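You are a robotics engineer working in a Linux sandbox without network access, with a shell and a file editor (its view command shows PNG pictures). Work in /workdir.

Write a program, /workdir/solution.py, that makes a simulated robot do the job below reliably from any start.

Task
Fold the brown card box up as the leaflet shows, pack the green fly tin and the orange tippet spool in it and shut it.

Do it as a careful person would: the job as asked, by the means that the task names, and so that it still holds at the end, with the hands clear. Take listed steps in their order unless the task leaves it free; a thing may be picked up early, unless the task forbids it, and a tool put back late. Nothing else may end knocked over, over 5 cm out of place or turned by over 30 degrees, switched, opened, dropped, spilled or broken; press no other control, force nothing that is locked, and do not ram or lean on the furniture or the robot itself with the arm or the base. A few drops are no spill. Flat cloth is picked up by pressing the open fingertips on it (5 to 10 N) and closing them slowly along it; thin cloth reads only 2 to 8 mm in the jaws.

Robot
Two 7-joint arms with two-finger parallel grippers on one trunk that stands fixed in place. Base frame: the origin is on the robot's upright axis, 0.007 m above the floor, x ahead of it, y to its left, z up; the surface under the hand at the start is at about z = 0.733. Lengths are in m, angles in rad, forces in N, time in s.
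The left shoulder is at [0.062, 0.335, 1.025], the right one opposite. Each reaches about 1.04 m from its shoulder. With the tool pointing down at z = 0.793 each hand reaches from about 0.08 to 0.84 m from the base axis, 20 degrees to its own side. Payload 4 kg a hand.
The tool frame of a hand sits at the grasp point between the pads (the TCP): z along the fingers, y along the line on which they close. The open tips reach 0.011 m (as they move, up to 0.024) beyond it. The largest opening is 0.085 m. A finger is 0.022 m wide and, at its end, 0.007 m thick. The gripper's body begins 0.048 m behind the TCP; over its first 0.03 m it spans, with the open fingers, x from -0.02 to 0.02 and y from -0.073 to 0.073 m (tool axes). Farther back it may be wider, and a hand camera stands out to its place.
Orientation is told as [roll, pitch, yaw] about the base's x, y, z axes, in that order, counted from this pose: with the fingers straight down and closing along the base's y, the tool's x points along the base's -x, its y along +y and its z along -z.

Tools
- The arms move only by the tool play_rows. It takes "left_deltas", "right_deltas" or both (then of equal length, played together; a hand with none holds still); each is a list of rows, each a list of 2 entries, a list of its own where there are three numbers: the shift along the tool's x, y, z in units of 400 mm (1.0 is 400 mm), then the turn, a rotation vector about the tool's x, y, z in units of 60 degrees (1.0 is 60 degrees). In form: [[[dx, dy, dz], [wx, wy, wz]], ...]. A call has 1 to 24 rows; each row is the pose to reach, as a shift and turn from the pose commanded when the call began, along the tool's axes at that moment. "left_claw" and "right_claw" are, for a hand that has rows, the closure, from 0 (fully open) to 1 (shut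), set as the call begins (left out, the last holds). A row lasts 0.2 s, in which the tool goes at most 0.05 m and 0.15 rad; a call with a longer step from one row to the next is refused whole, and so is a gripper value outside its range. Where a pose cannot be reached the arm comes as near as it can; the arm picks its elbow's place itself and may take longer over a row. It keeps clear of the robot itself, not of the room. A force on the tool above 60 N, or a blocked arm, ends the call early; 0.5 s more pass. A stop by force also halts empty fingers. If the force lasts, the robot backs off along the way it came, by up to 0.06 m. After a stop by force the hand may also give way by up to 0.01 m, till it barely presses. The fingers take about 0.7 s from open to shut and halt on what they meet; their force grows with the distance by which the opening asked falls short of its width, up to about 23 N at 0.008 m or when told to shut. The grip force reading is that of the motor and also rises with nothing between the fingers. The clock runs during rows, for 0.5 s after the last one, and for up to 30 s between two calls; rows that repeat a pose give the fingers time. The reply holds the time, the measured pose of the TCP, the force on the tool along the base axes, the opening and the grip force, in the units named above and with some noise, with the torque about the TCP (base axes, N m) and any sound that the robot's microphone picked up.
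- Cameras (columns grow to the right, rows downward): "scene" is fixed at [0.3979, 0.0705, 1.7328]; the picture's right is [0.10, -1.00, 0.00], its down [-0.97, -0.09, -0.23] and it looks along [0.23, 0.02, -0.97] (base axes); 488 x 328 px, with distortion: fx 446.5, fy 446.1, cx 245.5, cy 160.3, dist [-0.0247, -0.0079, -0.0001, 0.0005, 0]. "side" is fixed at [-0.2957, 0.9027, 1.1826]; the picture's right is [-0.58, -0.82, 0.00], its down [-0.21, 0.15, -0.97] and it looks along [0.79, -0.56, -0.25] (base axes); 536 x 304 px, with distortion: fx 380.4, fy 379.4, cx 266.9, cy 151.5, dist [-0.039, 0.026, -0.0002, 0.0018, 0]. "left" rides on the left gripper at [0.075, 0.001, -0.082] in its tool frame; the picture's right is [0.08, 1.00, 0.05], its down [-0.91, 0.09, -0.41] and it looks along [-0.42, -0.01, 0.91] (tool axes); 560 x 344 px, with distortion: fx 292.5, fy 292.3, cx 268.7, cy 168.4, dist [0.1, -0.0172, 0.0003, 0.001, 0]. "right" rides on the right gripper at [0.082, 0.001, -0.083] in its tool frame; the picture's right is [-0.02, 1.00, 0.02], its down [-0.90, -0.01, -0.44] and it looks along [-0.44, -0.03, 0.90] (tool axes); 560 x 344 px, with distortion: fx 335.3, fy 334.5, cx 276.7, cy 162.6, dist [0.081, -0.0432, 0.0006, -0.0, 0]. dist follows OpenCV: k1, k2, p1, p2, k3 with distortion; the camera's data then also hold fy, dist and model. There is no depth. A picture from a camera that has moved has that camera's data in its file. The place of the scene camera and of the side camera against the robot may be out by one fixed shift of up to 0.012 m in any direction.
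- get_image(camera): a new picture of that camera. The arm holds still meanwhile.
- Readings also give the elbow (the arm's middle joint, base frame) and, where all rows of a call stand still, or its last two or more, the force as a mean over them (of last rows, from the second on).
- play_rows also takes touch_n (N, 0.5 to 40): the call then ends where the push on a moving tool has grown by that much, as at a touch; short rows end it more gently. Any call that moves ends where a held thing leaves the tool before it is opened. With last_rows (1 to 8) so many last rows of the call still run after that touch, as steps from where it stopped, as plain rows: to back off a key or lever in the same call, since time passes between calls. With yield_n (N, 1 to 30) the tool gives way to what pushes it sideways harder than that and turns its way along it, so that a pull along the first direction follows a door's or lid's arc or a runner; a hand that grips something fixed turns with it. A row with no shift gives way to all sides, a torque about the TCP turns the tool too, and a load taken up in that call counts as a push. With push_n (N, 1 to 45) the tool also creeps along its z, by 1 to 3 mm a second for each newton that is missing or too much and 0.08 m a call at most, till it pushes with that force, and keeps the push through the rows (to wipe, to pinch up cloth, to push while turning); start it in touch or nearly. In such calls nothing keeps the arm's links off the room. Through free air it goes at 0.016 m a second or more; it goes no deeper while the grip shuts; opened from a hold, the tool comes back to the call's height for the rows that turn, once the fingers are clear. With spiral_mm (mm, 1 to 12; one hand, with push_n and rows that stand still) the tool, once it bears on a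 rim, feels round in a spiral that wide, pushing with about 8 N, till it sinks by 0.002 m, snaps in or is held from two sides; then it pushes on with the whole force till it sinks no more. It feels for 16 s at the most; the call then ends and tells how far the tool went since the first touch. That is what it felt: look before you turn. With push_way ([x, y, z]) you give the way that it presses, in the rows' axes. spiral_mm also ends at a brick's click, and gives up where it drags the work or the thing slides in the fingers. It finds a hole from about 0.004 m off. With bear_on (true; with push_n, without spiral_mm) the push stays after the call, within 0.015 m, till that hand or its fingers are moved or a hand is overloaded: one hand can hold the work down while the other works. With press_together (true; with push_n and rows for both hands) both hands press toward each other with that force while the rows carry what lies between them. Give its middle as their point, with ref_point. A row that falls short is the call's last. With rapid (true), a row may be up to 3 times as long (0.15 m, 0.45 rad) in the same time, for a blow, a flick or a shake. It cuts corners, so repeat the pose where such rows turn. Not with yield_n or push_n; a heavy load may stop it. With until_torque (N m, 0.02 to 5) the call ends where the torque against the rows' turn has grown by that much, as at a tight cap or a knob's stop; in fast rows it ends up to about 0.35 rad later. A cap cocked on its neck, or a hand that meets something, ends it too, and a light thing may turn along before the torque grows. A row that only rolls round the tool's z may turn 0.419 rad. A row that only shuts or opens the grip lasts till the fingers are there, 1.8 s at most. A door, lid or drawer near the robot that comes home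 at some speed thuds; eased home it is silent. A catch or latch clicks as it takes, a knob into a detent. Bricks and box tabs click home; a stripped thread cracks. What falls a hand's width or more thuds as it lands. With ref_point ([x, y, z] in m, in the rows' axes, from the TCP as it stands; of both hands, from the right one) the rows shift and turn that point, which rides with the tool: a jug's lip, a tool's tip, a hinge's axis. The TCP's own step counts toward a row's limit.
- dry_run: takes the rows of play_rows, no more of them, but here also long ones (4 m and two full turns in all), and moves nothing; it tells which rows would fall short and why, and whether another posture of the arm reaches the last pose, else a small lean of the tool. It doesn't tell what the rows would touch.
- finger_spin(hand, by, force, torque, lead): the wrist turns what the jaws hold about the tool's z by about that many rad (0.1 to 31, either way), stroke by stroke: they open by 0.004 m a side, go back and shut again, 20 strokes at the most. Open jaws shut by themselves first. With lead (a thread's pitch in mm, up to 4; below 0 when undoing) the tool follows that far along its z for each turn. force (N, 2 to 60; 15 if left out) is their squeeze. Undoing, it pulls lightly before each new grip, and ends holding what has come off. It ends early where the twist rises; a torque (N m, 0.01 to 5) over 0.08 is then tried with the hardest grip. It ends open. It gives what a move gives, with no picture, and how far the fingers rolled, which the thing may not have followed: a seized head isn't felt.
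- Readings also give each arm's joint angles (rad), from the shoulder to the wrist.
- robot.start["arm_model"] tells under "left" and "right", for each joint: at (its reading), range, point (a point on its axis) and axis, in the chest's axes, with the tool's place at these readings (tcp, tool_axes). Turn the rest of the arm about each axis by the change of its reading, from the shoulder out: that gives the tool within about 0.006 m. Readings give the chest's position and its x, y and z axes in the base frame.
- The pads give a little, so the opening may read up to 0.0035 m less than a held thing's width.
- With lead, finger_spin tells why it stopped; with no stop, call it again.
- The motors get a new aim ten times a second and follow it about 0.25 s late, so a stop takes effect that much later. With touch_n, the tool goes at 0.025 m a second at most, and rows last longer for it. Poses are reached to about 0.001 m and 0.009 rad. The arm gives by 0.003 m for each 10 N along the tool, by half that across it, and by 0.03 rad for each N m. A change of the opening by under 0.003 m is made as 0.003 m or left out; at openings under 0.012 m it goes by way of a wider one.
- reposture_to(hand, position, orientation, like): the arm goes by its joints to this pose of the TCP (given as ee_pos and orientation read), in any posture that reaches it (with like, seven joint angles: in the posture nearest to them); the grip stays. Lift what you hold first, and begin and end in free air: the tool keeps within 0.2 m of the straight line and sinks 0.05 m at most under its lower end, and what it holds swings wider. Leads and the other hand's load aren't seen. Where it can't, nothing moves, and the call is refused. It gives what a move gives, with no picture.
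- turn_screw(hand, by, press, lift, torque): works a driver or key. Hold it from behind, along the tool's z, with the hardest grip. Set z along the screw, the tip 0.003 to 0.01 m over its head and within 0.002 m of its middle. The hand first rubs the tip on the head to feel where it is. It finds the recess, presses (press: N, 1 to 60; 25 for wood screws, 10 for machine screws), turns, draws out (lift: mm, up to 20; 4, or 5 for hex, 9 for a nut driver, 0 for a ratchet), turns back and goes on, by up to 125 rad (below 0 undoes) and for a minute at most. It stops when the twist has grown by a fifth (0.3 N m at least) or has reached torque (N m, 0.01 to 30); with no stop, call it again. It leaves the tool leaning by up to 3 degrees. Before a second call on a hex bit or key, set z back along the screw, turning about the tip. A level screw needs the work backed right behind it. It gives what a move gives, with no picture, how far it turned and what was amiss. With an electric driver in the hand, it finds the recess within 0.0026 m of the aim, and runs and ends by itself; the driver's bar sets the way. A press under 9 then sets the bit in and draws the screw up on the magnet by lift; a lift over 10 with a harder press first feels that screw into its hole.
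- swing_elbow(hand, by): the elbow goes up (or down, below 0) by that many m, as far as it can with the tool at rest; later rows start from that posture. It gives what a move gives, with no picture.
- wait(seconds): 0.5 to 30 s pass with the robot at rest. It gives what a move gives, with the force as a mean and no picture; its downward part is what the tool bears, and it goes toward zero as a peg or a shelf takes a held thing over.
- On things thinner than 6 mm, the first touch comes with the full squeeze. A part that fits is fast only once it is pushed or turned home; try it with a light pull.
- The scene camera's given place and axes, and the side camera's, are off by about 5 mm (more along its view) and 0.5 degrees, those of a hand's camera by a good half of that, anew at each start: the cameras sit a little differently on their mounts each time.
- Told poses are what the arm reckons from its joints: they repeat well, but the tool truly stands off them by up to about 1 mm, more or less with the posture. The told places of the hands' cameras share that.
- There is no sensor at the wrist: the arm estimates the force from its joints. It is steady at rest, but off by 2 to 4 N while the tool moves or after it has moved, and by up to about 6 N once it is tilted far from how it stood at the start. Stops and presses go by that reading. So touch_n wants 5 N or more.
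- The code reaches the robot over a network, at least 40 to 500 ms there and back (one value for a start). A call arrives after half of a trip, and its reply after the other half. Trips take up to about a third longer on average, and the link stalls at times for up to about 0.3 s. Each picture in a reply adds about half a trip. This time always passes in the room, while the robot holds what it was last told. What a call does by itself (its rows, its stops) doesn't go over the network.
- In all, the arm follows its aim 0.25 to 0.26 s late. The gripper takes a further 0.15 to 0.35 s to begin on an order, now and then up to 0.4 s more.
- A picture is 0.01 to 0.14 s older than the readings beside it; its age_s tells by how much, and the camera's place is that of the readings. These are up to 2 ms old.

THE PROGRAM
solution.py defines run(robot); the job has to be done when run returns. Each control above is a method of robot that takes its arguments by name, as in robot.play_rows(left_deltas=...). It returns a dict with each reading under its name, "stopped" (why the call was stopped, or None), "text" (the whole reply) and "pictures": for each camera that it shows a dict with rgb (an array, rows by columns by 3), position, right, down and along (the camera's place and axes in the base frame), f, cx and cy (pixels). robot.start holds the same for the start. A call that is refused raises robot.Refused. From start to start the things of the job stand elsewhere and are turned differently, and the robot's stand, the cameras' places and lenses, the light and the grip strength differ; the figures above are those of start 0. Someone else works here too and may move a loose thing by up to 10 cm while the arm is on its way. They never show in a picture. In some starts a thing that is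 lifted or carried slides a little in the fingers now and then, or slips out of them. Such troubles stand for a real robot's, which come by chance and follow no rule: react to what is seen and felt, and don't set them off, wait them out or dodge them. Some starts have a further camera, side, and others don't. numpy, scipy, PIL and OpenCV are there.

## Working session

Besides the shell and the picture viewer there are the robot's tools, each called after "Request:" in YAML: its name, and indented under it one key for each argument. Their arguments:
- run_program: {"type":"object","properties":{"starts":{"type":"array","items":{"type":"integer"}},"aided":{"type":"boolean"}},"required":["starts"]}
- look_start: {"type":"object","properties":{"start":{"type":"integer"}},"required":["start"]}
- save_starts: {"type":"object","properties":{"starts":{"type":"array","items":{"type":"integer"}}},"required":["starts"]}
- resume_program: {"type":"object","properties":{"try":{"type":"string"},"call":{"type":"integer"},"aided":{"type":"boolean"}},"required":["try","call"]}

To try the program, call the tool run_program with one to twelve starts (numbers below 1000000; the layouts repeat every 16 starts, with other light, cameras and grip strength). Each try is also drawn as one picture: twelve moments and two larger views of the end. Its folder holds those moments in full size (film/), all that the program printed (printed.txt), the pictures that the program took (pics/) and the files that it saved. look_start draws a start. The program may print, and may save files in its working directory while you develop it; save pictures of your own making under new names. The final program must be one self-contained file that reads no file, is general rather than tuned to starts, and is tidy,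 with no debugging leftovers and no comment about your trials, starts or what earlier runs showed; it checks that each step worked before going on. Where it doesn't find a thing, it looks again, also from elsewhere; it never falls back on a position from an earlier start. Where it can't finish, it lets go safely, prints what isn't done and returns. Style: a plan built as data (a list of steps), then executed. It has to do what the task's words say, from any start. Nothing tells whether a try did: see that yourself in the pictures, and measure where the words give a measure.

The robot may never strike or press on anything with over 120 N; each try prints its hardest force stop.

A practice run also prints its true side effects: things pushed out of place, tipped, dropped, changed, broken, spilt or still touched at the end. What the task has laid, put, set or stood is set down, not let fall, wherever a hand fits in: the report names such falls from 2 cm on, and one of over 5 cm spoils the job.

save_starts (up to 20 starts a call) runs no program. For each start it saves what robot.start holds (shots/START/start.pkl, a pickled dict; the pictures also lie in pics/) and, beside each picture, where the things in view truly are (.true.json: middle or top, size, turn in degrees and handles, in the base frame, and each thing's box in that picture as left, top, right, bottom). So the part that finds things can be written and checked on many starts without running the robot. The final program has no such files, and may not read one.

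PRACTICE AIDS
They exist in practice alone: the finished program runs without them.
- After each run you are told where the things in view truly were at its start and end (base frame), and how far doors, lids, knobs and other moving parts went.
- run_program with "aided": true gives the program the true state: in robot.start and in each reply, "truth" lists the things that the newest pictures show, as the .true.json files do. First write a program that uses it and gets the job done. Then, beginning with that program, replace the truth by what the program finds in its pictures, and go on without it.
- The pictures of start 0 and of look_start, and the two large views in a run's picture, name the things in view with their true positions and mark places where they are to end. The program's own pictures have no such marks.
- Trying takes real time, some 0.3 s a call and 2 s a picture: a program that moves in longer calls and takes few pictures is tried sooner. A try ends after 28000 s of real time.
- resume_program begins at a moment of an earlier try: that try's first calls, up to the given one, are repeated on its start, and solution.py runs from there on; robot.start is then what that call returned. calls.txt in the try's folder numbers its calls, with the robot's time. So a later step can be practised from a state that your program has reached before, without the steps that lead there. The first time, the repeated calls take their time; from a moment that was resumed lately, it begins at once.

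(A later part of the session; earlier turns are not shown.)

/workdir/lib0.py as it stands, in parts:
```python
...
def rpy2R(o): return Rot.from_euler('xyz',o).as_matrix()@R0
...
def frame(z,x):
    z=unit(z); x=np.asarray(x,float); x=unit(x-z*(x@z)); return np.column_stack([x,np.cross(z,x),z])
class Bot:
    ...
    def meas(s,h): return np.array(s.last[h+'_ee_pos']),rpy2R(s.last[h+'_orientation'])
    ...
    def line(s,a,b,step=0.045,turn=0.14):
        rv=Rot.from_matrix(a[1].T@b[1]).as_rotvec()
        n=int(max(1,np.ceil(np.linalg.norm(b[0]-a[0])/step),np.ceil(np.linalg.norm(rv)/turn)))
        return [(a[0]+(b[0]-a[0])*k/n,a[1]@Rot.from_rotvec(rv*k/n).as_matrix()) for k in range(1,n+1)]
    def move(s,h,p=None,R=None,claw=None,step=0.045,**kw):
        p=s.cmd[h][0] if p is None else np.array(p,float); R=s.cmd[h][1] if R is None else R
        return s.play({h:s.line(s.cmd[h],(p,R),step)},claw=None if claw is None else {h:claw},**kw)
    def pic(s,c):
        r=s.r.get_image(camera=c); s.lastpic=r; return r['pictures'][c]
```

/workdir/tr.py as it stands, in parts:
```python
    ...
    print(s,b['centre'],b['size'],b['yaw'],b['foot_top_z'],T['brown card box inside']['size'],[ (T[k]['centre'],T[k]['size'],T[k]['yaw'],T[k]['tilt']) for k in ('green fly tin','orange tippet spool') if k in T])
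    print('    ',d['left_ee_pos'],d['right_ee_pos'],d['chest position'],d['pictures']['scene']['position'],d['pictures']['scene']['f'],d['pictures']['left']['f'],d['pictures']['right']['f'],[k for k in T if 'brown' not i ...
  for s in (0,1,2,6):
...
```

Request:
run_program:
  starts: [0]
  aided: true

```text
start 0: the program ran to its end; ended at 51 s after 40 calls; force stops 0; side effects: none; picture: runs/004_start0/film.png
truly, at the start (base frame, m): brown card box middle [0.609, 0.14, 0.734], turned -155.0 degrees; green fly tin middle [0.649, 0.463, 0.741], turned 33.0 degrees; brown card box inside top [0.61, 0.138, 0.736], turned -155.0 degrees; orange tippet spool middle [0.712, -0.156, 0.741], turned -63.0 degrees; brown card box right lid wing middle [0.59, -0.07, 0.734], turned to 0.0 degrees (shut 90.0, open 0.0); brown card box right back ear middle [0.54, 0.007, 0.734], turned to 0.0 degrees (shut 90.0, open 0.0); brown card box inner wall middle [0.543, 0.278, 0.734], turned to -0.0 degrees (shut 90.0, open 0.0); brown card box wall top middle [0.556, 0.251, 0.734], turned to -0.0 degrees (shut 90.0, open 0.0); brown card box lid middle [0.685, -0.021, 0.734], turned to -0.0 degrees (shut 90.0, open 0.0); brown card box lid flap middle [0.721, -0.095, 0.734], turned to -0.0 degrees (shut 90.0, open 0.0); brown card box left front ear middle [0.678, 0.272, 0.734], turned to -0.0 degrees (shut 90.0, open 0.0); brown card box front wall middle [0.569, 0.223, 0.734], turned to -0.0 degrees (shut 90.0, open 0.0); brown card box right side middle [0.501, 0.089, 0.734], turned to -0.0 degrees (shut 90.0, open 0.0); brown card box back wall middle [0.648, 0.057, 0.734], turned to -0.0 degrees (shut 90.0, open 0.0); brown card box left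 side middle [0.716, 0.191, 0.734], turned to -0.0 degrees (shut 90.0, open 0.0); brown card box right front ear middle [0.463, 0.17, 0.734], turned to -0.0 degrees (shut 90.0, open 0.0)
truly, at the end (base frame, m): brown card box middle [0.609, 0.14, 0.734], turned -155.0 degrees; green fly tin middle [0.649, 0.463, 0.741], turned 33.0 degrees; brown card box inside top [0.61, 0.138, 0.736], turned -155.0 degrees; orange tippet spool middle [0.712, -0.156, 0.741], turned -63.0 degrees; brown card box right front ear middle [0.463, 0.17, 0.734], turned to -0.0 degrees (shut 90.0, open 0.0); brown card box right side middle [0.501, 0.089, 0.734], turned to -0.0 degrees (shut 90.0, open 0.0); brown card box front wall middle [0.569, 0.223, 0.734], turned to -0.0 degrees (shut 90.0, open 0.0); brown card box wall top middle [0.556, 0.251, 0.734], turned to -0.0 degrees (shut 90.0, open 0.0); brown card box right back ear middle [0.54, 0.007, 0.734], turned to 0.0 degrees (shut 90.0, open 0.0); brown card box inner wall middle [0.543, 0.278, 0.734], turned to -0.0 degrees (shut 90.0, open 0.0); brown card box back wall middle [0.648, 0.057, 0.734], turned to -0.0 degrees (shut 90.0, open 0.0); brown card box left front ear middle [0.678, 0.272, 0.734], turned to -0.0 degrees (shut 90.0, open 0.0); brown card box left side middle [0.716, 0.191, 0.734], turned to -0.0 degrees (shut 90.0, open 0.0); brown card box right lid wing middle [0.59, -0.07, 0.734], turned to 0.0 degrees (shut 90.0, open 0.0); brown card box lid middle [0.685, -0.021, 0.734], turned to -0.0 degrees (shut 90.0, open 0.0); brown card box left back ear middle [0.755, 0.11, 0.734], turned to 0.0 degrees (shut 90.0, open 0.0)
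truly, parts that move: brown card box right lid wing turns from 90 (shut) to 0 (open) degrees: 0 at the start, 0 to 0 on the way, 0 at the end; brown card box right back ear turns from 90 (shut) to 0 (open) degrees: 0 at the start, 0 to 0 on the way, 0 at the end; brown card box inner wall turns from 90 (shut) to 0 (open) degrees: -0 at the start, -0 to -0 on the way, -0 at the end; brown card box wall top turns from 90 (shut) to 0 (open) degrees: -0 at the start, -0 to -0 on the way, -0 at the end; brown card box lid turns from 90 (shut) to 0 (open) degrees: -0 at the start, -0 to -0 on the way, -0 at the end; brown card box lid flap turns from 90 (shut) to 0 (open) degrees: -0 at the start, -0 to -0 on the way, -0 at the end; brown card box left front ear turns from 90 (shut) to 0 (open) degrees: -0 at the start, -0 to -0 on the way, -0 at the end; brown card box front wall turns from 90 (shut) to 0 (open) degrees: -0 at the start, -0 to -0 on the way, -0 at the end
left [0.451, 0.5486, 0.9994] [0.058, 0.454, 0.859, 1.571, -0.353, 1.283, -2.286] None []
right [0.6629, -0.0893, 0.8529] [0.155, 1.065, -0.644, 0.881, 0.569, 1.337, 2.937] None []
right [0.6029, 0.0366, 0.8534] [0.386, 1.075, -0.625, 0.848, 0.56, 1.349, 2.731] None []
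right [0.6646, 0.066, 0.8522] [0.571, 1.377, -0.579, 0.044, 0.576, 1.724, 2.991] None ['right hand out of reach, approached as far as the arm can: row 2 (row 2: joint 4 at its end (1 is at the shoulder); short by 0.018 m and 0.0 rad)']
right [0.724, -0.0605, 0.8524] [0.297, 1.365, -1.241, 0.237, 1.203, 1.693, 3.061] None []
right [0.3946, -0.3267, 0.9987] [-0.988, 0.792, -1.777, 1.869, 0.775, 1.499, 2.203] None []
left [0.5207, 0.2087, 0.8539] [0.939, 0.908, 1.222, 1.714, -0.916, 1.208, -3.054] None []
left [0.6383, 0.264, 0.8536] [0.641, 1.094, 1.25, 1.283, -1.019, 1.433, -3.063] None []
left [0.5005, 0.3, 0.8605] [0.81, 0.862, 1.276, 1.827, -0.906, 1.183, -2.368] None []
right [0.3945, -0.2269, 0.999] [-0.408, 1.258, -2.197, 1.833, 1.056, 2.047, 3.06] None []
right [0.4364, -0.0154, 1.0163] [-0.009, 1.892, -2.829, 1.96, 1.639, 1.899, 3.058] None ['right hand out of reach, approached as far as the arm can: row 7 (row 7: joint 7 at its end (1 is at the shoulder); short by 0.007 m and 0.035 rad)']
left [0.5001, 0.299, 0.8604] [0.747, 0.763, 1.105, 1.822, -0.782, 1.075, -1.695] None []
left [0.5002, 0.3001, 0.8597] [0.658, 0.677, 0.918, 1.822, -0.644, 0.976, -1.031] None []
left [0.5002, 0.2999, 0.8598] [0.66, 0.677, 0.92, 1.822, -0.646, 0.976, -1.035] None []
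left [0.5002, 0.2999, 0.8598] [0.66, 0.677, 0.92, 1.822, -0.646, 0.976, -1.035] None []
left [0.4999, 0.2997, 0.8597] [0.534, 0.604, 0.695, 1.82, -0.483, 0.894, -0.396] None []
left [0.5001, 0.2996, 0.8598] [0.393, 0.56, 0.482, 1.817, -0.342, 0.846, 0.257] None []
left [0.4999, 0.2997, 0.8597] [0.101, 0.531, 0.052, 1.808, -0.038, 0.801, 1.541] None []
left [0.5005, 0.1394, 0.9301] [0.445, 0.506, 0.056, 1.573, -0.026, 1.061, 1.183] None []
left [0.5, 0.1395, 0.9302] [0.442, 0.504, 0.054, 1.576, -0.03, 1.059, 1.187] None []
left [0.5, 0.1395, 0.9301] [0.442, 0.504, 0.054, 1.576, -0.03, 1.059, 1.187] None []
left [0.5001, 0.1396, 0.9302] [0.693, 0.525, 0.443, 1.585, -0.248, 1.086, -0.192] None []
```

```bash
cd /workdir; cat > cam.py <<'E'
import numpy as np,cv2
def project(p,X):
    X=np.asarray(X,float)-p['position']
    z=X@p['along'];x=X@p['right']/z;y=X@p['down']/z
    k1,k2,p1,p2,k3=p.get('dist',[0]*5)
    r2=x*x+y*y;d=1+k1*r2+k2*r2*r2+k3*r2**3
    u=x*d+2*p1*x*y+p2*(r2+2*x*x);v=y*d+p1*(r2+2*y*y)+2*p2*x*y
    uv=np.stack([u*p['f']+p['cx'],v*p.get('fy',p['f'])+p['cy']],-1)
    uv[(z<=0)|(r2>2)]=-1e4
    return uv
E
cat > t.py <<'E'
from lib0 import *
from cam import *
P=pickle.load(open('runs/004_start0/P.pkl','rb'))
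c=np.array([0.6088,0.1398,0.7358]);Rb=Rot.from_euler('z',-154.55,degrees=True).as_matrix()
s=1.5
xs=np.arange(-170,170,1/s);ys=np.arange(300,-200,-1/s)
X,Y=np.meshgrid(xs,ys)
W=c+np.stack([X,Y,0*X],-1)/1e3@Rb.T
ims=[]
for cam,p,r in P[:6]:
    uv=project(p,W).astype(np.float32)
    ims.append(cv2.remap(p['rgb'][:,:,::-1].copy(),uv[...,0],uv[...,1],cv2.INTER_CUBIC))
cv2.imwrite('v/a.png',np.vstack([np.hstack(ims[:3]),np.hstack(ims[3:])]))
cv2.imwrite('v/b.png',np.vstack([np.hstack([p['rgb'][::-1,::-1,::-1] for _,p,_ in P[6+3*i:9+3*i]]) for i in range(4)]))
E
python3 t.py
```

```text
(no output)
```

View /workdir/v/a.png

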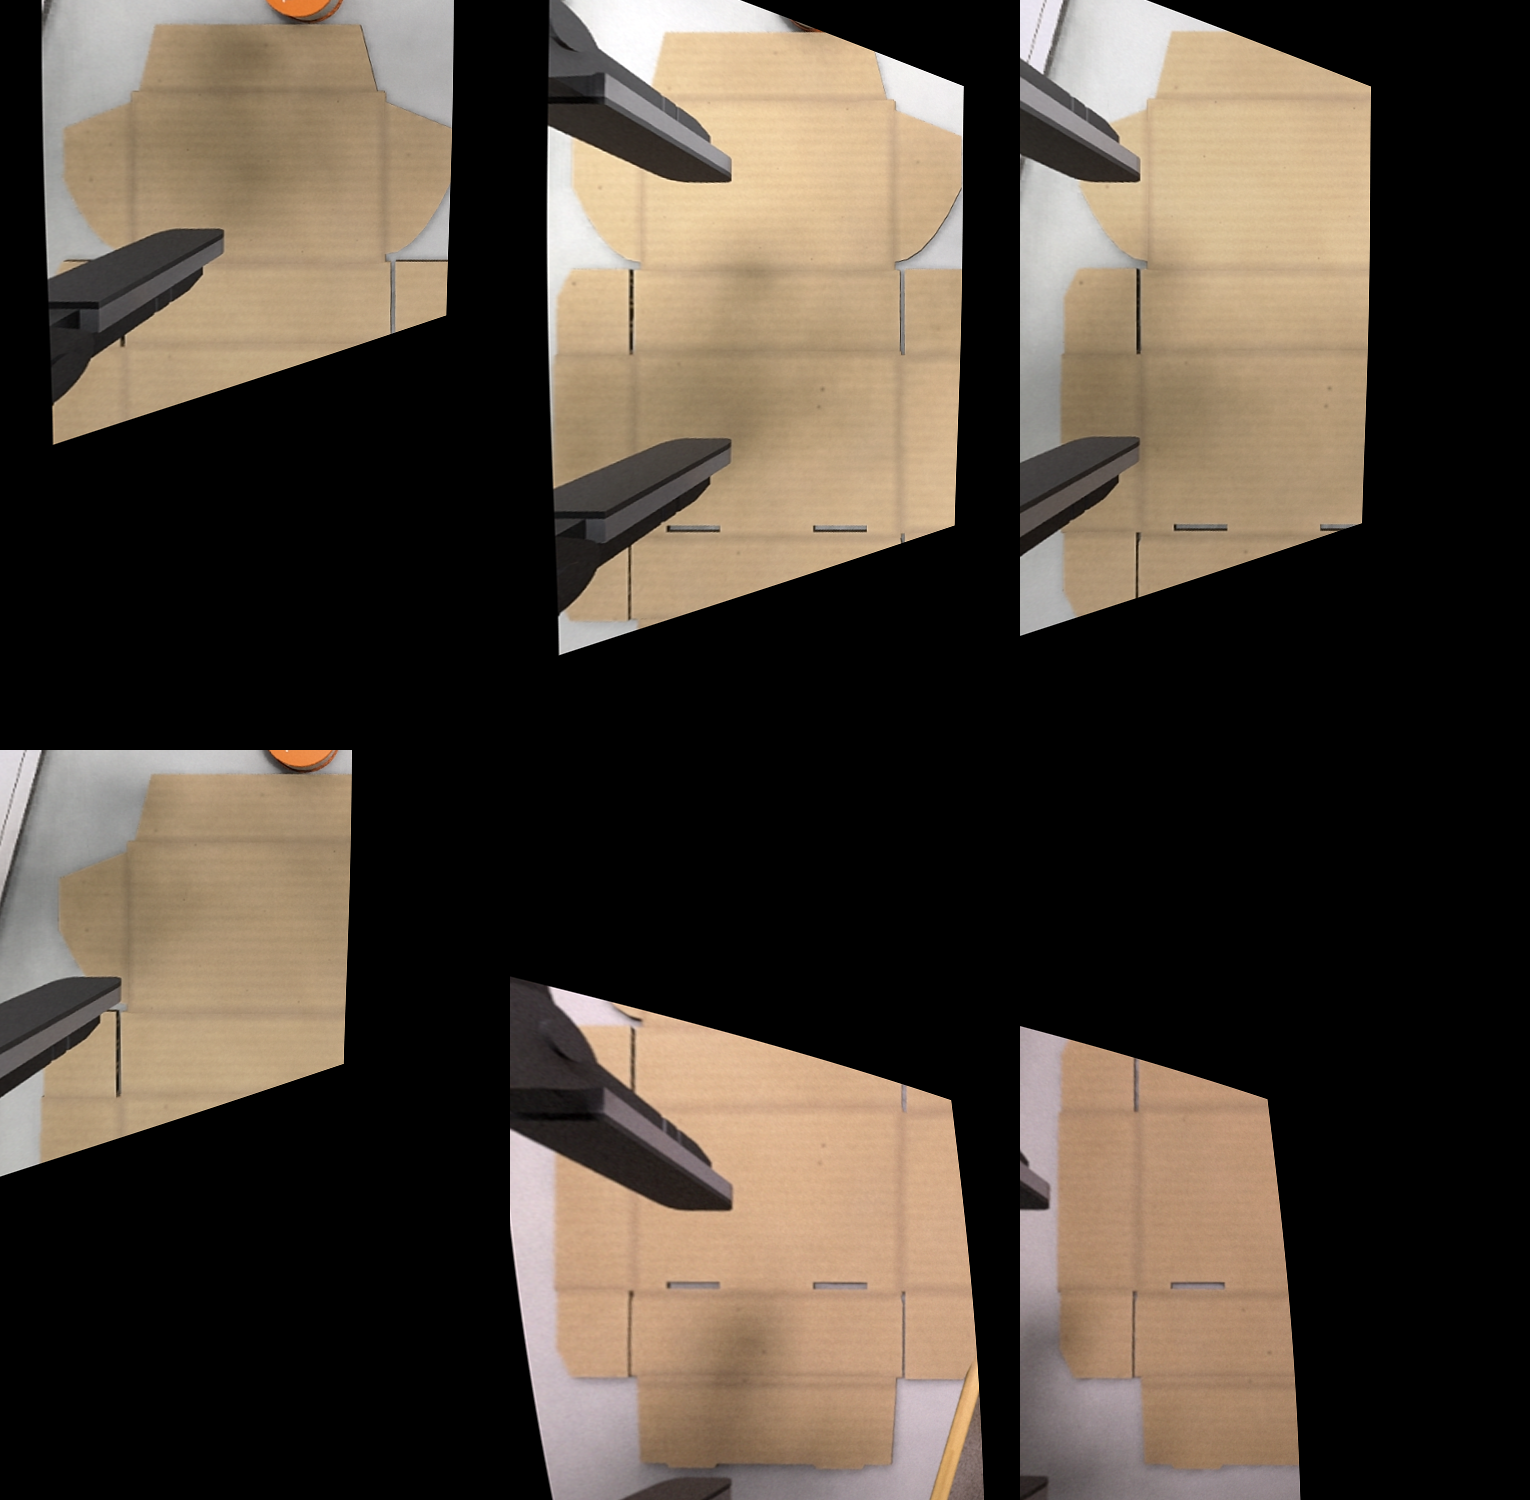

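View /workdir/v/b.png

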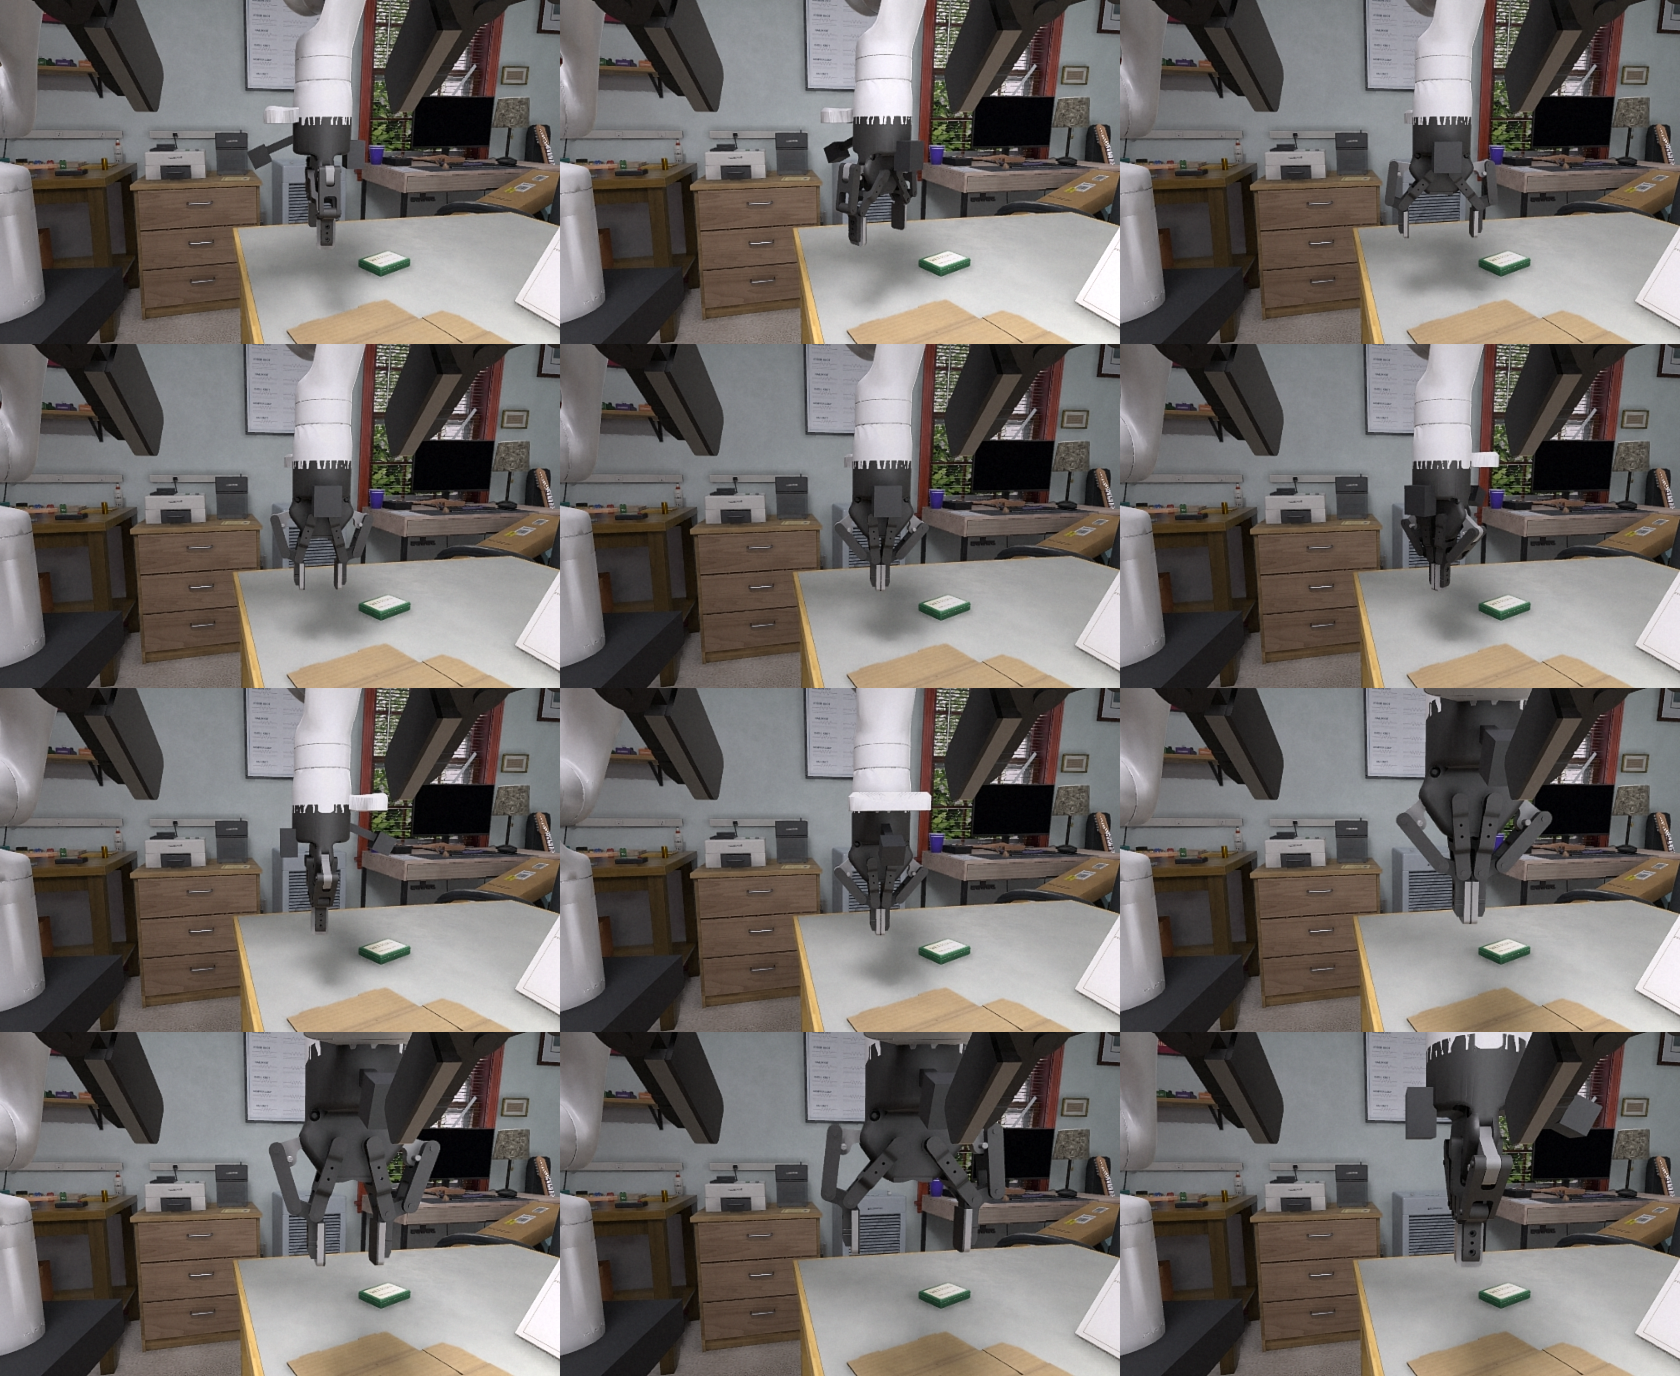

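```bash
cd /workdir; cat > t.py <<'E'
from lib0 import *
from cam import *
P=pickle.load(open('runs/004_start0/P.pkl','rb'))
s=2.6
ims=[]
for i,ax in ((14,1),(15,1),(16,1),(17,0),(12,0),(13,1)):
    cam,p,r=P[i]
    xs=np.arange(-100,110,1/s);zs=np.arange(-160,40,1/s)
    X,Z=np.meshgrid(xs,zs)
    R=rpy2R(r['left_orientation']);c=np.array(r['left_ee_pos'])
    W=c+X[...,None]/1e3*R[:,ax]+Z[...,None]/1e3*R[:,2]
    uv=project(p,W).astype(np.float32)
    im=cv2.remap(p['rgb'][:,:,::-1].copy(),uv[...,0],uv[...,1],cv2.INTER_CUBIC)
    im=(255*(im/255.)**0.55).astype(np.uint8)
    for x in range(-100,110,20):
        cv2.line(im,(int((x+100)*s),0),(int((x+100)*s),2000),(0,255,255) if x else (0,0,255),1);cv2.putText(im,str(x),(int((x+100)*s)+2,12),0,0.4,(0,0,255))
    for z in range(-160,40,20):
        cv2.line(im,(0,int((z+160)*s)),(2000,int((z+160)*s)),(0,255,255) if z else (0,0,255),1);cv2.putText(im,str(z),(2,int((z+160)*s)-2),0,0.4,(0,0,255))
    ims.append(im);print(r['left_gripper_width'])
cv2.imwrite('v/a.png',np.vstack([np.hstack(ims[:3]),np.hstack(ims[3:])]))
E
python3 t.py
```

```text
0.0
0.0424
0.0847
0.0
0.0
0.0
```

View /workdir/v/a.png

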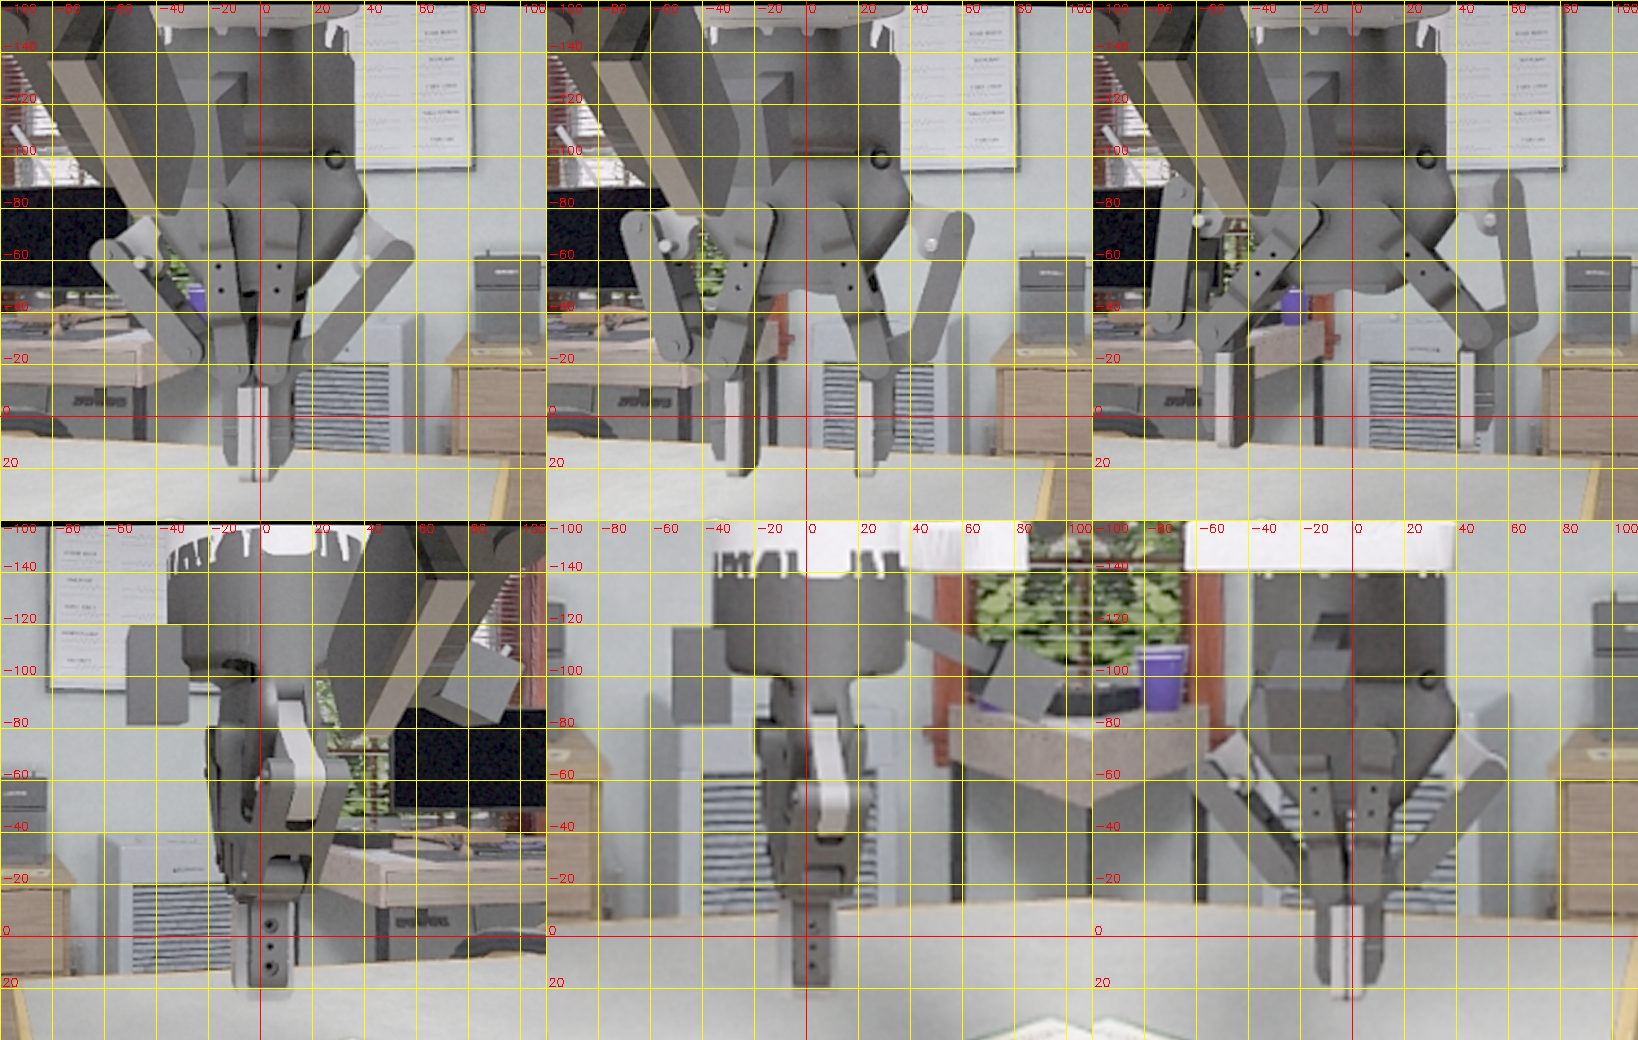

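```bash
cd /workdir; cat >> lib0.py <<'E'
SHORT={'right side':'RS','left side':'LS','right front ear':'RFE','left front ear':'LFE','right back ear':'RBE','left back ear':'LBE','front wall':'FW','wall top':'WT','inner wall':'IW','back wall':'BW','lid':'LID','lid flap':'FL','right lid wing':'RW','left lid wing':'LW'}
def angles(r):
    T=r.get('truth') or []
    if isinstance(T,dict): T=T.get('things',[])
    o={SHORT[t['name'][15:]]:t['now'] for t in T if 'now' in t and t['name'][15:] in SHORT}
    for t in T:
        if t['name']=='brown card box': o['box']=(t['centre'],t['yaw'],t['tilt'])
    return o
E
cat > e1.py <<'E'
def run(robot):
    b=Bot(robot)
    c=np.array([0.6088,0.1398,0.733]);Rb=Rot.from_euler('z',-154.55,degrees=True).as_matrix()
    def tip(h):
        p,R=b.meas(h); return Rb.T@(p+R[:,2]*0.024-c)*1e3
    def log(tag):
        r=b.last
        print(tag,*[f"{h[0]} {np.round(tip(h),1)} F{np.round(Rb.T@r.get(h+'_mean force',r[h+'_contact_force']),1)}" for h in('left','right')],r['stopped'],{k:v for k,v in angles(r).items() if k=='box' or abs(v)>0.5},[l for l in r['text'].split('\n') if 'reach' in l or 'short' in l or 'sound' in l or 'heard' in l])
    def pose(t,R): 
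        R=Rb@R; return c+Rb@np.array(t,float)/1e3-R[:,2]*0.024,R
    def mv(h,t,R,tag='',**k):
        b.move(h,*pose(t,R),**k); log(tag)
    b.move('left',[0.5,0.45,0.95],rpy2R([0,0,-1.2]),claw=1)
    b.move('right',[0.45,-0.25,0.95],rpy2R([0,0,0.8]),claw=1)
    b.pic('scene')
    RL=frame([0.15,0.35,-1],[-0.3,-1,0]);RR=frame([0,0,-1],[1,0,0])
    mv('left',[40,-10,60],RL);mv('left',[40,-10,15],RL)
    mv('left',[40,-10,-2],RL,'touch',touch_n=8,step=0.002)
    print(b.last['text'])
    t=tip('left');mv('left',t+[0,0,-5],RL,'press')
    mv('right',[165,10,80],RR);mv('right',[165,10,10],RR)
    mv('right',[165,10,-5],RR,'touch',touch_n=6,step=0.002)
    for z in (-1,0,0.5,1): mv('right',[165,10,z],RR,'z%g'%z)
    for x in (160,159,158,157,156,155): mv('right',[x,10,1],RR,'x%g'%x)
    rad=155-11-91.5
    for a in (5,10,20,30,40,50):
        mv('right',[91.5+11+rad*np.cos(np.radians(a)),10,1+rad*np.sin(np.radians(a))],RR,'a%g'%a,step=0.003)
    for x in (125,115,104,125,140,104,95,90,140):
        mv('right',[x,10,35],RR,'x%g'%x,step=0.005)
    b.last=robot.wait(seconds=5);log('w5')
    b.last=robot.wait(seconds=20);log('w20')
E
cat lib0.py e1.py > solution.py
```

```text
(no output)
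```

Request:
run_program:
  starts: [0]
  aided: true

```text
start 0: the program ran to its end; ended at 73 s after 37 calls; force stops 0; side effects: swap box is still touched; picture: runs/005_start0/film.png
truly, at the start (base frame, m): brown card box middle [0.609, 0.14, 0.734], turned -155.0 degrees; green fly tin middle [0.649, 0.463, 0.741], turned 33.0 degrees; brown card box inside top [0.61, 0.138, 0.736], turned -155.0 degrees; orange tippet spool middle [0.712, -0.156, 0.741], turned -63.0 degrees; brown card box right lid wing middle [0.59, -0.07, 0.734], turned to 0.0 degrees (shut 90.0, open 0.0); brown card box right back ear middle [0.54, 0.007, 0.734], turned to 0.0 degrees (shut 90.0, open 0.0); brown card box inner wall middle [0.543, 0.278, 0.734], turned to -0.0 degrees (shut 90.0, open 0.0); brown card box wall top middle [0.556, 0.251, 0.734], turned to -0.0 degrees (shut 90.0, open 0.0); brown card box lid middle [0.685, -0.021, 0.734], turned to -0.0 degrees (shut 90.0, open 0.0); brown card box lid flap middle [0.721, -0.095, 0.734], turned to -0.0 degrees (shut 90.0, open 0.0); brown card box left front ear middle [0.678, 0.272, 0.734], turned to -0.0 degrees (shut 90.0, open 0.0); brown card box front wall middle [0.569, 0.223, 0.734], turned to -0.0 degrees (shut 90.0, open 0.0); brown card box right side middle [0.501, 0.089, 0.734], turned to -0.0 degrees (shut 90.0, open 0.0); brown card box back wall middle [0.648, 0.057, 0.734], turned to -0.0 degrees (shut 90.0, open 0.0); brown card box left side middle [0.716, 0.191, 0.734], turned to -0.0 degrees (shut 90.0, open 0.0); brown card box right front ear middle [0.463, 0.17, 0.734], turned to -0.0 degrees (shut 90.0, open 0.0)
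truly, at the end (base frame, m): brown card box middle [0.611, 0.141, 0.734], turned -154.0 degrees; green fly tin middle [0.649, 0.463, 0.741], turned 33.0 degrees; brown card box inside top [0.612, 0.139, 0.736], turned -154.0 degrees; orange tippet spool middle [0.712, -0.156, 0.741], turned -63.0 degrees; brown card box right side middle [0.503, 0.089, 0.734], turned to 0.4 degrees (shut 90.0, open 0.0); brown card box front wall middle [0.571, 0.223, 0.734], turned to 0.0 degrees (shut 90.0, open 0.0); brown card box right back ear middle [0.542, 0.008, 0.734], turned to 0.0 degrees (shut 90.0, open 0.0); brown card box right front ear middle [0.465, 0.171, 0.734], turned to 0.0 degrees (shut 90.0, open 0.0); brown card box wall top middle [0.558, 0.251, 0.734], turned to -0.0 degrees (shut 90.0, open 0.0); brown card box back wall middle [0.65, 0.058, 0.734], turned to -0.0 degrees (shut 90.0, open 0.0); brown card box inner wall middle [0.545, 0.279, 0.734], turned to -0.0 degrees (shut 90.0, open 0.0); brown card box left side middle [0.718, 0.192, 0.734], turned to -0.0 degrees (shut 90.0, open 0.0); brown card box left front ear middle [0.679, 0.273, 0.734], turned to 0.0 degrees (shut 90.0, open 0.0); brown card box right lid wing middle [0.592, -0.069, 0.734], turned to 0.0 degrees (shut 90.0, open 0.0); brown card box left back ear middle [0.757, 0.111, 0.734], turned to 0.0 degrees (shut 90.0, open 0.0); brown card box lid middle [0.688, -0.02, 0.734], turned to 0.0 degrees (shut 90.0, open 0.0)
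truly, parts that move: brown card box right lid wing turns from 90 (shut) to 0 (open) degrees: 0 at the start, 0 to 0 on the way, 0 at the end; brown card box right back ear turns from 90 (shut) to 0 (open) degrees: 0 at the start, 0 to 0 on the way, 0 at the end; brown card box inner wall turns from 90 (shut) to 0 (open) degrees: -0 at the start, -0 to -0 on the way, -0 at the end; brown card box wall top turns from 90 (shut) to 0 (open) degrees: -0 at the start, -0 to -0 on the way, -0 at the end; brown card box lid turns from 90 (shut) to 0 (open) degrees: -0 at the start, -0 to -0 on the way, 0 at the end; brown card box lid flap turns from 90 (shut) to 0 (open) degrees: -0 at the start, -0 to -0 on the way, -0 at the end; brown card box left front ear turns from 90 (shut) to 0 (open) degrees: -0 at the start, -0 to -0 on the way, 0 at the end; brown card box front wall turns from 90 (shut) to 0 (open) degrees: -0 at the start, -0 to -0 on the way, 0 at the end
 F[-1.9  3.2  0.2] r [156.3   9.7   0.9] F[ 1.7 -0.8 -1.3] None {'box': ([0.61, 0.14, 0.734], -154.0, 0)} []
x155 l [39.8 -8.8  6.5] F[-1.8  3.1  0.3] r [154.9  10.    0.8] F[ 0.8 -0.6 -0.7] None {'box': ([0.611, 0.141, 0.734], -154.0, 0)} []
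a5 l [39.8 -8.8  6.5] F[-1.8  3.1  0.5] r [153.9   9.7   5.6] F[ 0.4 -0.2 -1.4] None {'box': ([0.611, 0.141, 0.734], -154.0, 0)} []
a10 l [39.8 -8.8  6.5] F[-1.8  3.1  0.4] r [154.2   9.3  10.4] F[ 0.2  0.7 -1.1] None {'box': ([0.611, 0.141, 0.734], -154.0, 0)} []
a20 l [39.8 -8.8  6.5] F[-1.6  2.9  0.5] r [151.3   9.3  18.9] F[ 0.4  0.4 -1.4] None {'box': ([0.611, 0.141, 0.734], -154.0, 0)} []
a30 l [39.8 -8.8  6.5] F[-1.5  2.9  0.5] r [147.9   9.9  27.5] F[ 0.5 -0.2 -1.3] None {'box': ([0.611, 0.141, 0.734], -154.0, 0)} []
a40 l [39.8 -8.8  6.5] F[-1.6  2.9  0.5] r [142.4   9.   35. ] F[-0.1  0.2 -1.7] None {'box': ([0.611, 0.141, 0.734], -154.0, 0)} []
a50 l [39.8 -8.8  6.5] F[-1.7  3.   0.6] r [136.3   9.   41.4] F[-1.6  0.3 -1.4] None {'box': ([0.611, 0.141, 0.734], -154.0, 0)} []
x125 l [39.8 -8.8  6.5] F[-1.5  2.9  0.4] r [124.7   9.4  34.3] F[ 0.4  0.7 -0.1] None {'box': ([0.611, 0.141, 0.734], -154.0, 0)} []
x115 l [39.8 -8.8  6.5] F[-1.4  3.1  0.3] r [114.7   9.3  34.7] F[-1.9 -1.  -0.9] None {'box': ([0.611, 0.141, 0.734], -154.0, 0)} []
x104 l [39.8 -8.8  6.5] F[-1.5  2.9  0.5] r [104.2   9.7  35.3] F[-1.7  0.5 -1.3] None {'box': ([0.611, 0.141, 0.734], -154.0, 0)} []
x125 l [39.8 -8.8  6.5] F[-1.4  3.1  0.4] r [125.1   9.5  34.8] F[-3.2  2.8 -0.5] None {'box': ([0.611, 0.141, 0.734], -154.0, 0)} []
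x140 l [39.8 -8.8  6.5] F[-1.5  3.1  0.5] r [139.5  10.   35. ] F[-2.   0.1 -0.4] None {'box': ([0.611, 0.141, 0.734], -154.0, 0)} []
x104 l [39.8 -8.8  6.5] F[-1.4  3.1  0.3] r [103.6   9.8  35.2] F[ 0.7  0.5 -0.8] None {'box': ([0.611, 0.141, 0.734], -154.0, 0)} []
x95 l [39.7 -9.1  6.5] F[-1.3  2.1  0.7] r [94.5  9.5 35.5] F[ 0.3 -0.  -0.5] None {'box': ([0.611, 0.141, 0.734], -154.0, 0)} []
x90 l [39.  -9.2  6.6] F[-2.2  1.6  0. ] r [89.8  9.8 35.6] F[0.9 1.4 1.4] None {'box': ([0.611, 0.141, 0.734], -154.0, 0)} []
x140 l [39.6 -8.7  6.5] F[-1.   3.3  0.5] r [139.7  10.5  35. ] F[-1.1 -0.8 -0.9] None {'box': ([0.611, 0.141, 0.734], -154.0, 0)} []
w5 l [39.5 -8.7  6.5] F[-1.   3.2  0.5] r [139.6  10.1  35. ] F[-1.2 -0.9 -0.8] None {'box': ([0.611, 0.141, 0.734], -154.0, 0)} []
w20 l [39.5 -8.7  6.5] F[-1.   3.   0.5] r [139.6  10.1  35. ] F[-1.2 -0.9 -0.8] None {'box': ([0.611, 0.141, 0.734], -154.0, 0)} []
```

```bash
cd /workdir; cat $(ls -d runs/* | tail -1)/printed.txt | grep -v "^left_\|^right_\|^chest" | cut -c1-260
```

```text
 l [ 39.1 -10.   61.1] F[-1.2  2.   1.1] r [311.  283.8 192.7] F[0.6 0.1 0. ] None {'box': ([0.609, 0.14, 0.734], -155.0, 0)} []
 l [40.1 -9.2 14.5] F[-1.2  3.1 -1.1] r [311.  283.8 192.7] F[-0.7 -0.5 -0.3] None {'box': ([0.609, 0.14, 0.734], -155.0, 0)} []
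touch l [40.1 -9.   6.5] F[-1.5  3.3  0.5] r [311.  283.8 192.7] F[-0.3  0.  -0.4] stopped in row 8 (left hand): the force on the tool changed by as much as was asked; the commanded pose now lies on the row's line, as far along as the tool got {'box': ([0.609,
clock: 11.2
left joints allow a turn about the tool's z of: [5.76, -1.92]
stopped in row 8 (left hand): the force on the tool changed by as much as was asked; the commanded pose now lies on the row's line, as far along as the tool got
press l [39.8 -8.9  6.2] F[-0.8  1.8  8.7] r [311.2 283.7 192.8] F[-0.4  0.2 -0.4] None {'box': ([0.609, 0.14, 0.734], -155.0, 0)} []
 l [39.9 -8.8  6.2] F[-0.9  2.4  7.9] r [164.3  10.   79.8] F[ 1.3 -0.1 -1.1] None {'box': ([0.609, 0.14, 0.734], -155.0, 0)} []
 l [39.9 -8.8  6.2] F[-0.8  2.   8. ] r [163.8  10.4  10.1] F[0.5 0.2 1.4] None {'box': ([0.609, 0.14, 0.734], -155.0, 0)} []
touch l [39.9 -8.9  6.5] F[-1.4  3.1  0.6] r [164.   11.1  -0.7] F[0.1 0.  0.6] stopped in row 8 (right hand): the force on the tool changed by as much as was asked; the commanded pose now lies on the row's line, as far along as the tool got {'box': ([0.609, 0
z-1 l [39.9 -8.9  6.5] F[-1.4  3.3  0.4] r [164.9   9.7  -0.5] F[-3.1 -0.1 -0.1] None {'box': ([0.609, 0.14, 0.734], -155.0, 0)} []
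z0 l [39.9 -8.9  6.5] F[-1.4  3.3  0.4] r [164.7   9.6  -0.4] F[-3.  -0.  -0.2] None {'box': ([0.609, 0.14, 0.734], -155.0, 0)} []
z0.5 l [39.9 -8.9  6.5] F[-1.4  3.2  0.4] r [165.    9.6   0.6] F[-1.3  0.2  0. ] None {'box': ([0.609, 0.14, 0.734], -155.0, 0)} []
z1 l [39.9 -8.9  6.5] F[-1.4  3.3  0.6] r [165.    9.7   0.5] F[-1.5  0.2  0. ] None {'box': ([0.609, 0.14, 0.734], -155.0, 0)} []
x160 l [39.9 -8.9  6.5] F[-1.3  3.3  0.7] r [159.9   9.6   0.6] F[ 1.4 -0.7 -1.7] None {'box': ([0.609, 0.14, 0.734], -155.0, 0)} []
x159 l [39.9 -8.9  6.5] F[-1.5  3.3  0.5] r [159.    9.4   0.7] F[-1.  -1.  -0.2] None {'box': ([0.609, 0.14, 0.734], -155.0, 0)} []
x158 l [39.9 -8.9  6.5] F[-1.5  3.1  0.4] r [157.7  10.3   1. ] F[-0.1 -1.1 -1. ] None {'box': ([0.609, 0.14, 0.734], -155.0, 0)} []
x157 l [39.6 -8.9  6.5] F[-1.7  3.1  0.5] r [156.9   9.5   0.8] F[ 0.8 -0.3 -0.7] None {'box': ([0.609, 0.14, 0.734], -155.0, 0)} []
x156 l [39.6 -8.9  6.6] F[-1.9  3.2  0.2] r [156.3   9.7   0.9] F[ 1.7 -0.8 -1.3] None {'box': ([0.61, 0.14, 0.734], -154.0, 0)} []
x155 l [39.8 -8.8  6.5] F[-1.8  3.1  0.3] r [154.9  10.    0.8] F[ 0.8 -0.6 -0.7] None {'box': ([0.611, 0.141, 0.734], -154.0, 0)} []
a5 l [39.8 -8.8  6.5] F[-1.8  3.1  0.5] r [153.9   9.7   5.6] F[ 0.4 -0.2 -1.4] None {'box': ([0.611, 0.141, 0.734], -154.0, 0)} []
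a10 l [39.8 -8.8  6.5] F[-1.8  3.1  0.4] r [154.2   9.3  10.4] F[ 0.2  0.7 -1.1] None {'box': ([0.611, 0.141, 0.734], -154.0, 0)} []
a20 l [39.8 -8.8  6.5] F[-1.6  2.9  0.5] r [151.3   9.3  18.9] F[ 0.4  0.4 -1.4] None {'box': ([0.611, 0.141, 0.734], -154.0, 0)} []
a30 l [39.8 -8.8  6.5] F[-1.5  2.9  0.5] r [147.9   9.9  27.5] F[ 0.5 -0.2 -1.3] None {'box': ([0.611, 0.141, 0.734], -154.0, 0)} []
a40 l [39.8 -8.8  6.5] F[-1.6  2.9  0.5] r [142.4   9.   35. ] F[-0.1  0.2 -1.7] None {'box': ([0.611, 0.141, 0.734], -154.0, 0)} []
a50 l [39.8 -8.8  6.5] F[-1.7  3.   0.6] r [136.3   9.   41.4] F[-1.6  0.3 -1.4] None {'box': ([0.611, 0.141, 0.734], -154.0, 0)} []
x125 l [39.8 -8.8  6.5] F[-1.5  2.9  0.4] r [124.7   9.4  34.3] F[ 0.4  0.7 -0.1] None {'box': ([0.611, 0.141, 0.734], -154.0, 0)} []
x115 l [39.8 -8.8  6.5] F[-1.4  3.1  0.3] r [114.7   9.3  34.7] F[-1.9 -1.  -0.9] None {'box': ([0.611, 0.141, 0.734], -154.0, 0)} []
x104 l [39.8 -8.8  6.5] F[-1.5  2.9  0.5] r [104.2   9.7  35.3] F[-1.7  0.5 -1.3] None {'box': ([0.611, 0.141, 0.734], -154.0, 0)} []
x125 l [39.8 -8.8  6.5] F[-1.4  3.1  0.4] r [125.1   9.5  34.8] F[-3.2  2.8 -0.5] None {'box': ([0.611, 0.141, 0.734], -154.0, 0)} []
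x140 l [39.8 -8.8  6.5] F[-1.5  3.1  0.5] r [139.5  10.   35. ] F[-2.   0.1 -0.4] None {'box': ([0.611, 0.141, 0.734], -154.0, 0)} []
x104 l [39.8 -8.8  6.5] F[-1.4  3.1  0.3] r [103.6   9.8  35.2] F[ 0.7  0.5 -0.8] None {'box': ([0.611, 0.141, 0.734], -154.0, 0)} []
x95 l [39.7 -9.1  6.5] F[-1.3  2.1  0.7] r [94.5  9.5 35.5] F[ 0.3 -0.  -0.5] None {'box': ([0.611, 0.141, 0.734], -154.0, 0)} []
x90 l [39.  -9.2  6.6] F[-2.2  1.6  0. ] r [89.8  9.8 35.6] F[0.9 1.4 1.4] None {'box': ([0.611, 0.141, 0.734], -154.0, 0)} []
x140 l [39.6 -8.7  6.5] F[-1.   3.3  0.5] r [139.7  10.5  35. ] F[-1.1 -0.8 -0.9] None {'box': ([0.611, 0.141, 0.734], -154.0, 0)} []
w5 l [39.5 -8.7  6.5] F[-1.   3.2  0.5] r [139.6  10.1  35. ] F[-1.2 -0.9 -0.8] None {'box': ([0.611, 0.141, 0.734], -154.0, 0)} []
w20 l [39.5 -8.7  6.5] F[-1.   3.   0.5] r [139.6  10.1  35. ] F[-1.2 -0.9 -0.8] None {'box': ([0.611, 0.141, 0.734], -154.0, 0)} []
```

```bash
cd /workdir; cat > ex.py <<'E'
class Ex:
    def __init__(s,robot,c,yaw):
        s.b=Bot(robot);s.c=np.array(c);s.Rb=Rot.from_euler('z',yaw,degrees=True).as_matrix();s.f=open('log.txt','w');s.n=0
    def tip(s,h):
        p,R=s.b.meas(h); return s.Rb.T@(p+R[:,2]*0.024-s.c)*1e3
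    def log(s,tag):
        r=s.b.last;A=angles(r)
        bx=A.pop('box',None)
        if bx: bx=(np.round(s.Rb.T@(bx[0]-s.c)*1e3).astype(int).tolist(),bx[1],bx[2])
        print(tag,*[f"{h[0]}{np.round(s.tip(h),1).tolist()} F{np.round(s.Rb.T@r.get(h+'_mean force',r[h+'_contact_force'])).astype(int).tolist()}".replace(', ',' ') for h in('left','right')],(r['stopped'] or '')[:50],' '.join(f'{k}={v:.0f}' for k,v in sorted(A.items()) if abs(v)>0.5),str(bx).replace(', ',' '),*[l for l in r['text'].split('\n') if 'reach' in l or 'short' in l or 'sound' in l or 'heard' in l],file=s.f,flush=True)
    def pose(s,t,R):
        R=s.Rb@R; return s.c+s.Rb@np.array(t,float)/1e3-R[:,2]*0.024,R
    def mv(s,h,t,R,tag=None,**k):
        s.b.move(h,*s.pose(t,R),**k)
        if tag is not None or s.b.last['stopped'] or 'reach' in s.b.last['text']: s.log(tag)
E
cat > e1.py <<'E'
def run(robot):
    e=Ex(robot,[0.6088,0.1398,0.733],-154.55);b=e.b;mv=e.mv;log=e.log
    b.move('left',[0.5,0.45,0.95],rpy2R([0,0,-1.2]),claw=1)
    b.move('right',[0.45,-0.25,0.95],rpy2R([0,0,0.8]),claw=1)
    b.pic('scene')
    RL=frame([0.15,0.35,-1],[-0.3,-1,0]);RR=frame([0,0,-1],[1,0,0])
    mv('left',[10,-10,60],RL);mv('left',[10,-10,15],RL)
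    mv('left',[10,-10,0],RL,'press',step=0.003)
    mv('right',[165,10,80],RR);mv('right',[165,10,10],RR);mv('right',[165,10,0.5],RR,step=0.003)
    for x in (158,157,156,155,154): mv('right',[x,10,0.5],RR,'x%g'%x)
    rad=154-11-91.5
    for a in (5,10,20,30,40,50):
        mv('right',[91.5+11+rad*np.cos(np.radians(a)),10,1+rad*np.sin(np.radians(a))],RR,'a%g'%a,step=0.003)
    for x in (125,135,150,115,104,125,140,104,95,90,140,80,70,140):
        mv('right',[x,10,30],RR,'x%g'%x,step=0.005)
    b.last=robot.wait(seconds=5);log('w5')
    b.last=robot.wait(seconds=20);log('w20')
E
cat > L <<'E'
#!/bin/bash
cat $(ls -d /workdir/runs/* | tail -1)/log.txt | cut -c1-${1:-250}
E
chmod +x L; cat lib0.py ex.py e1.py > solution.py
```

```text
(no output)
```

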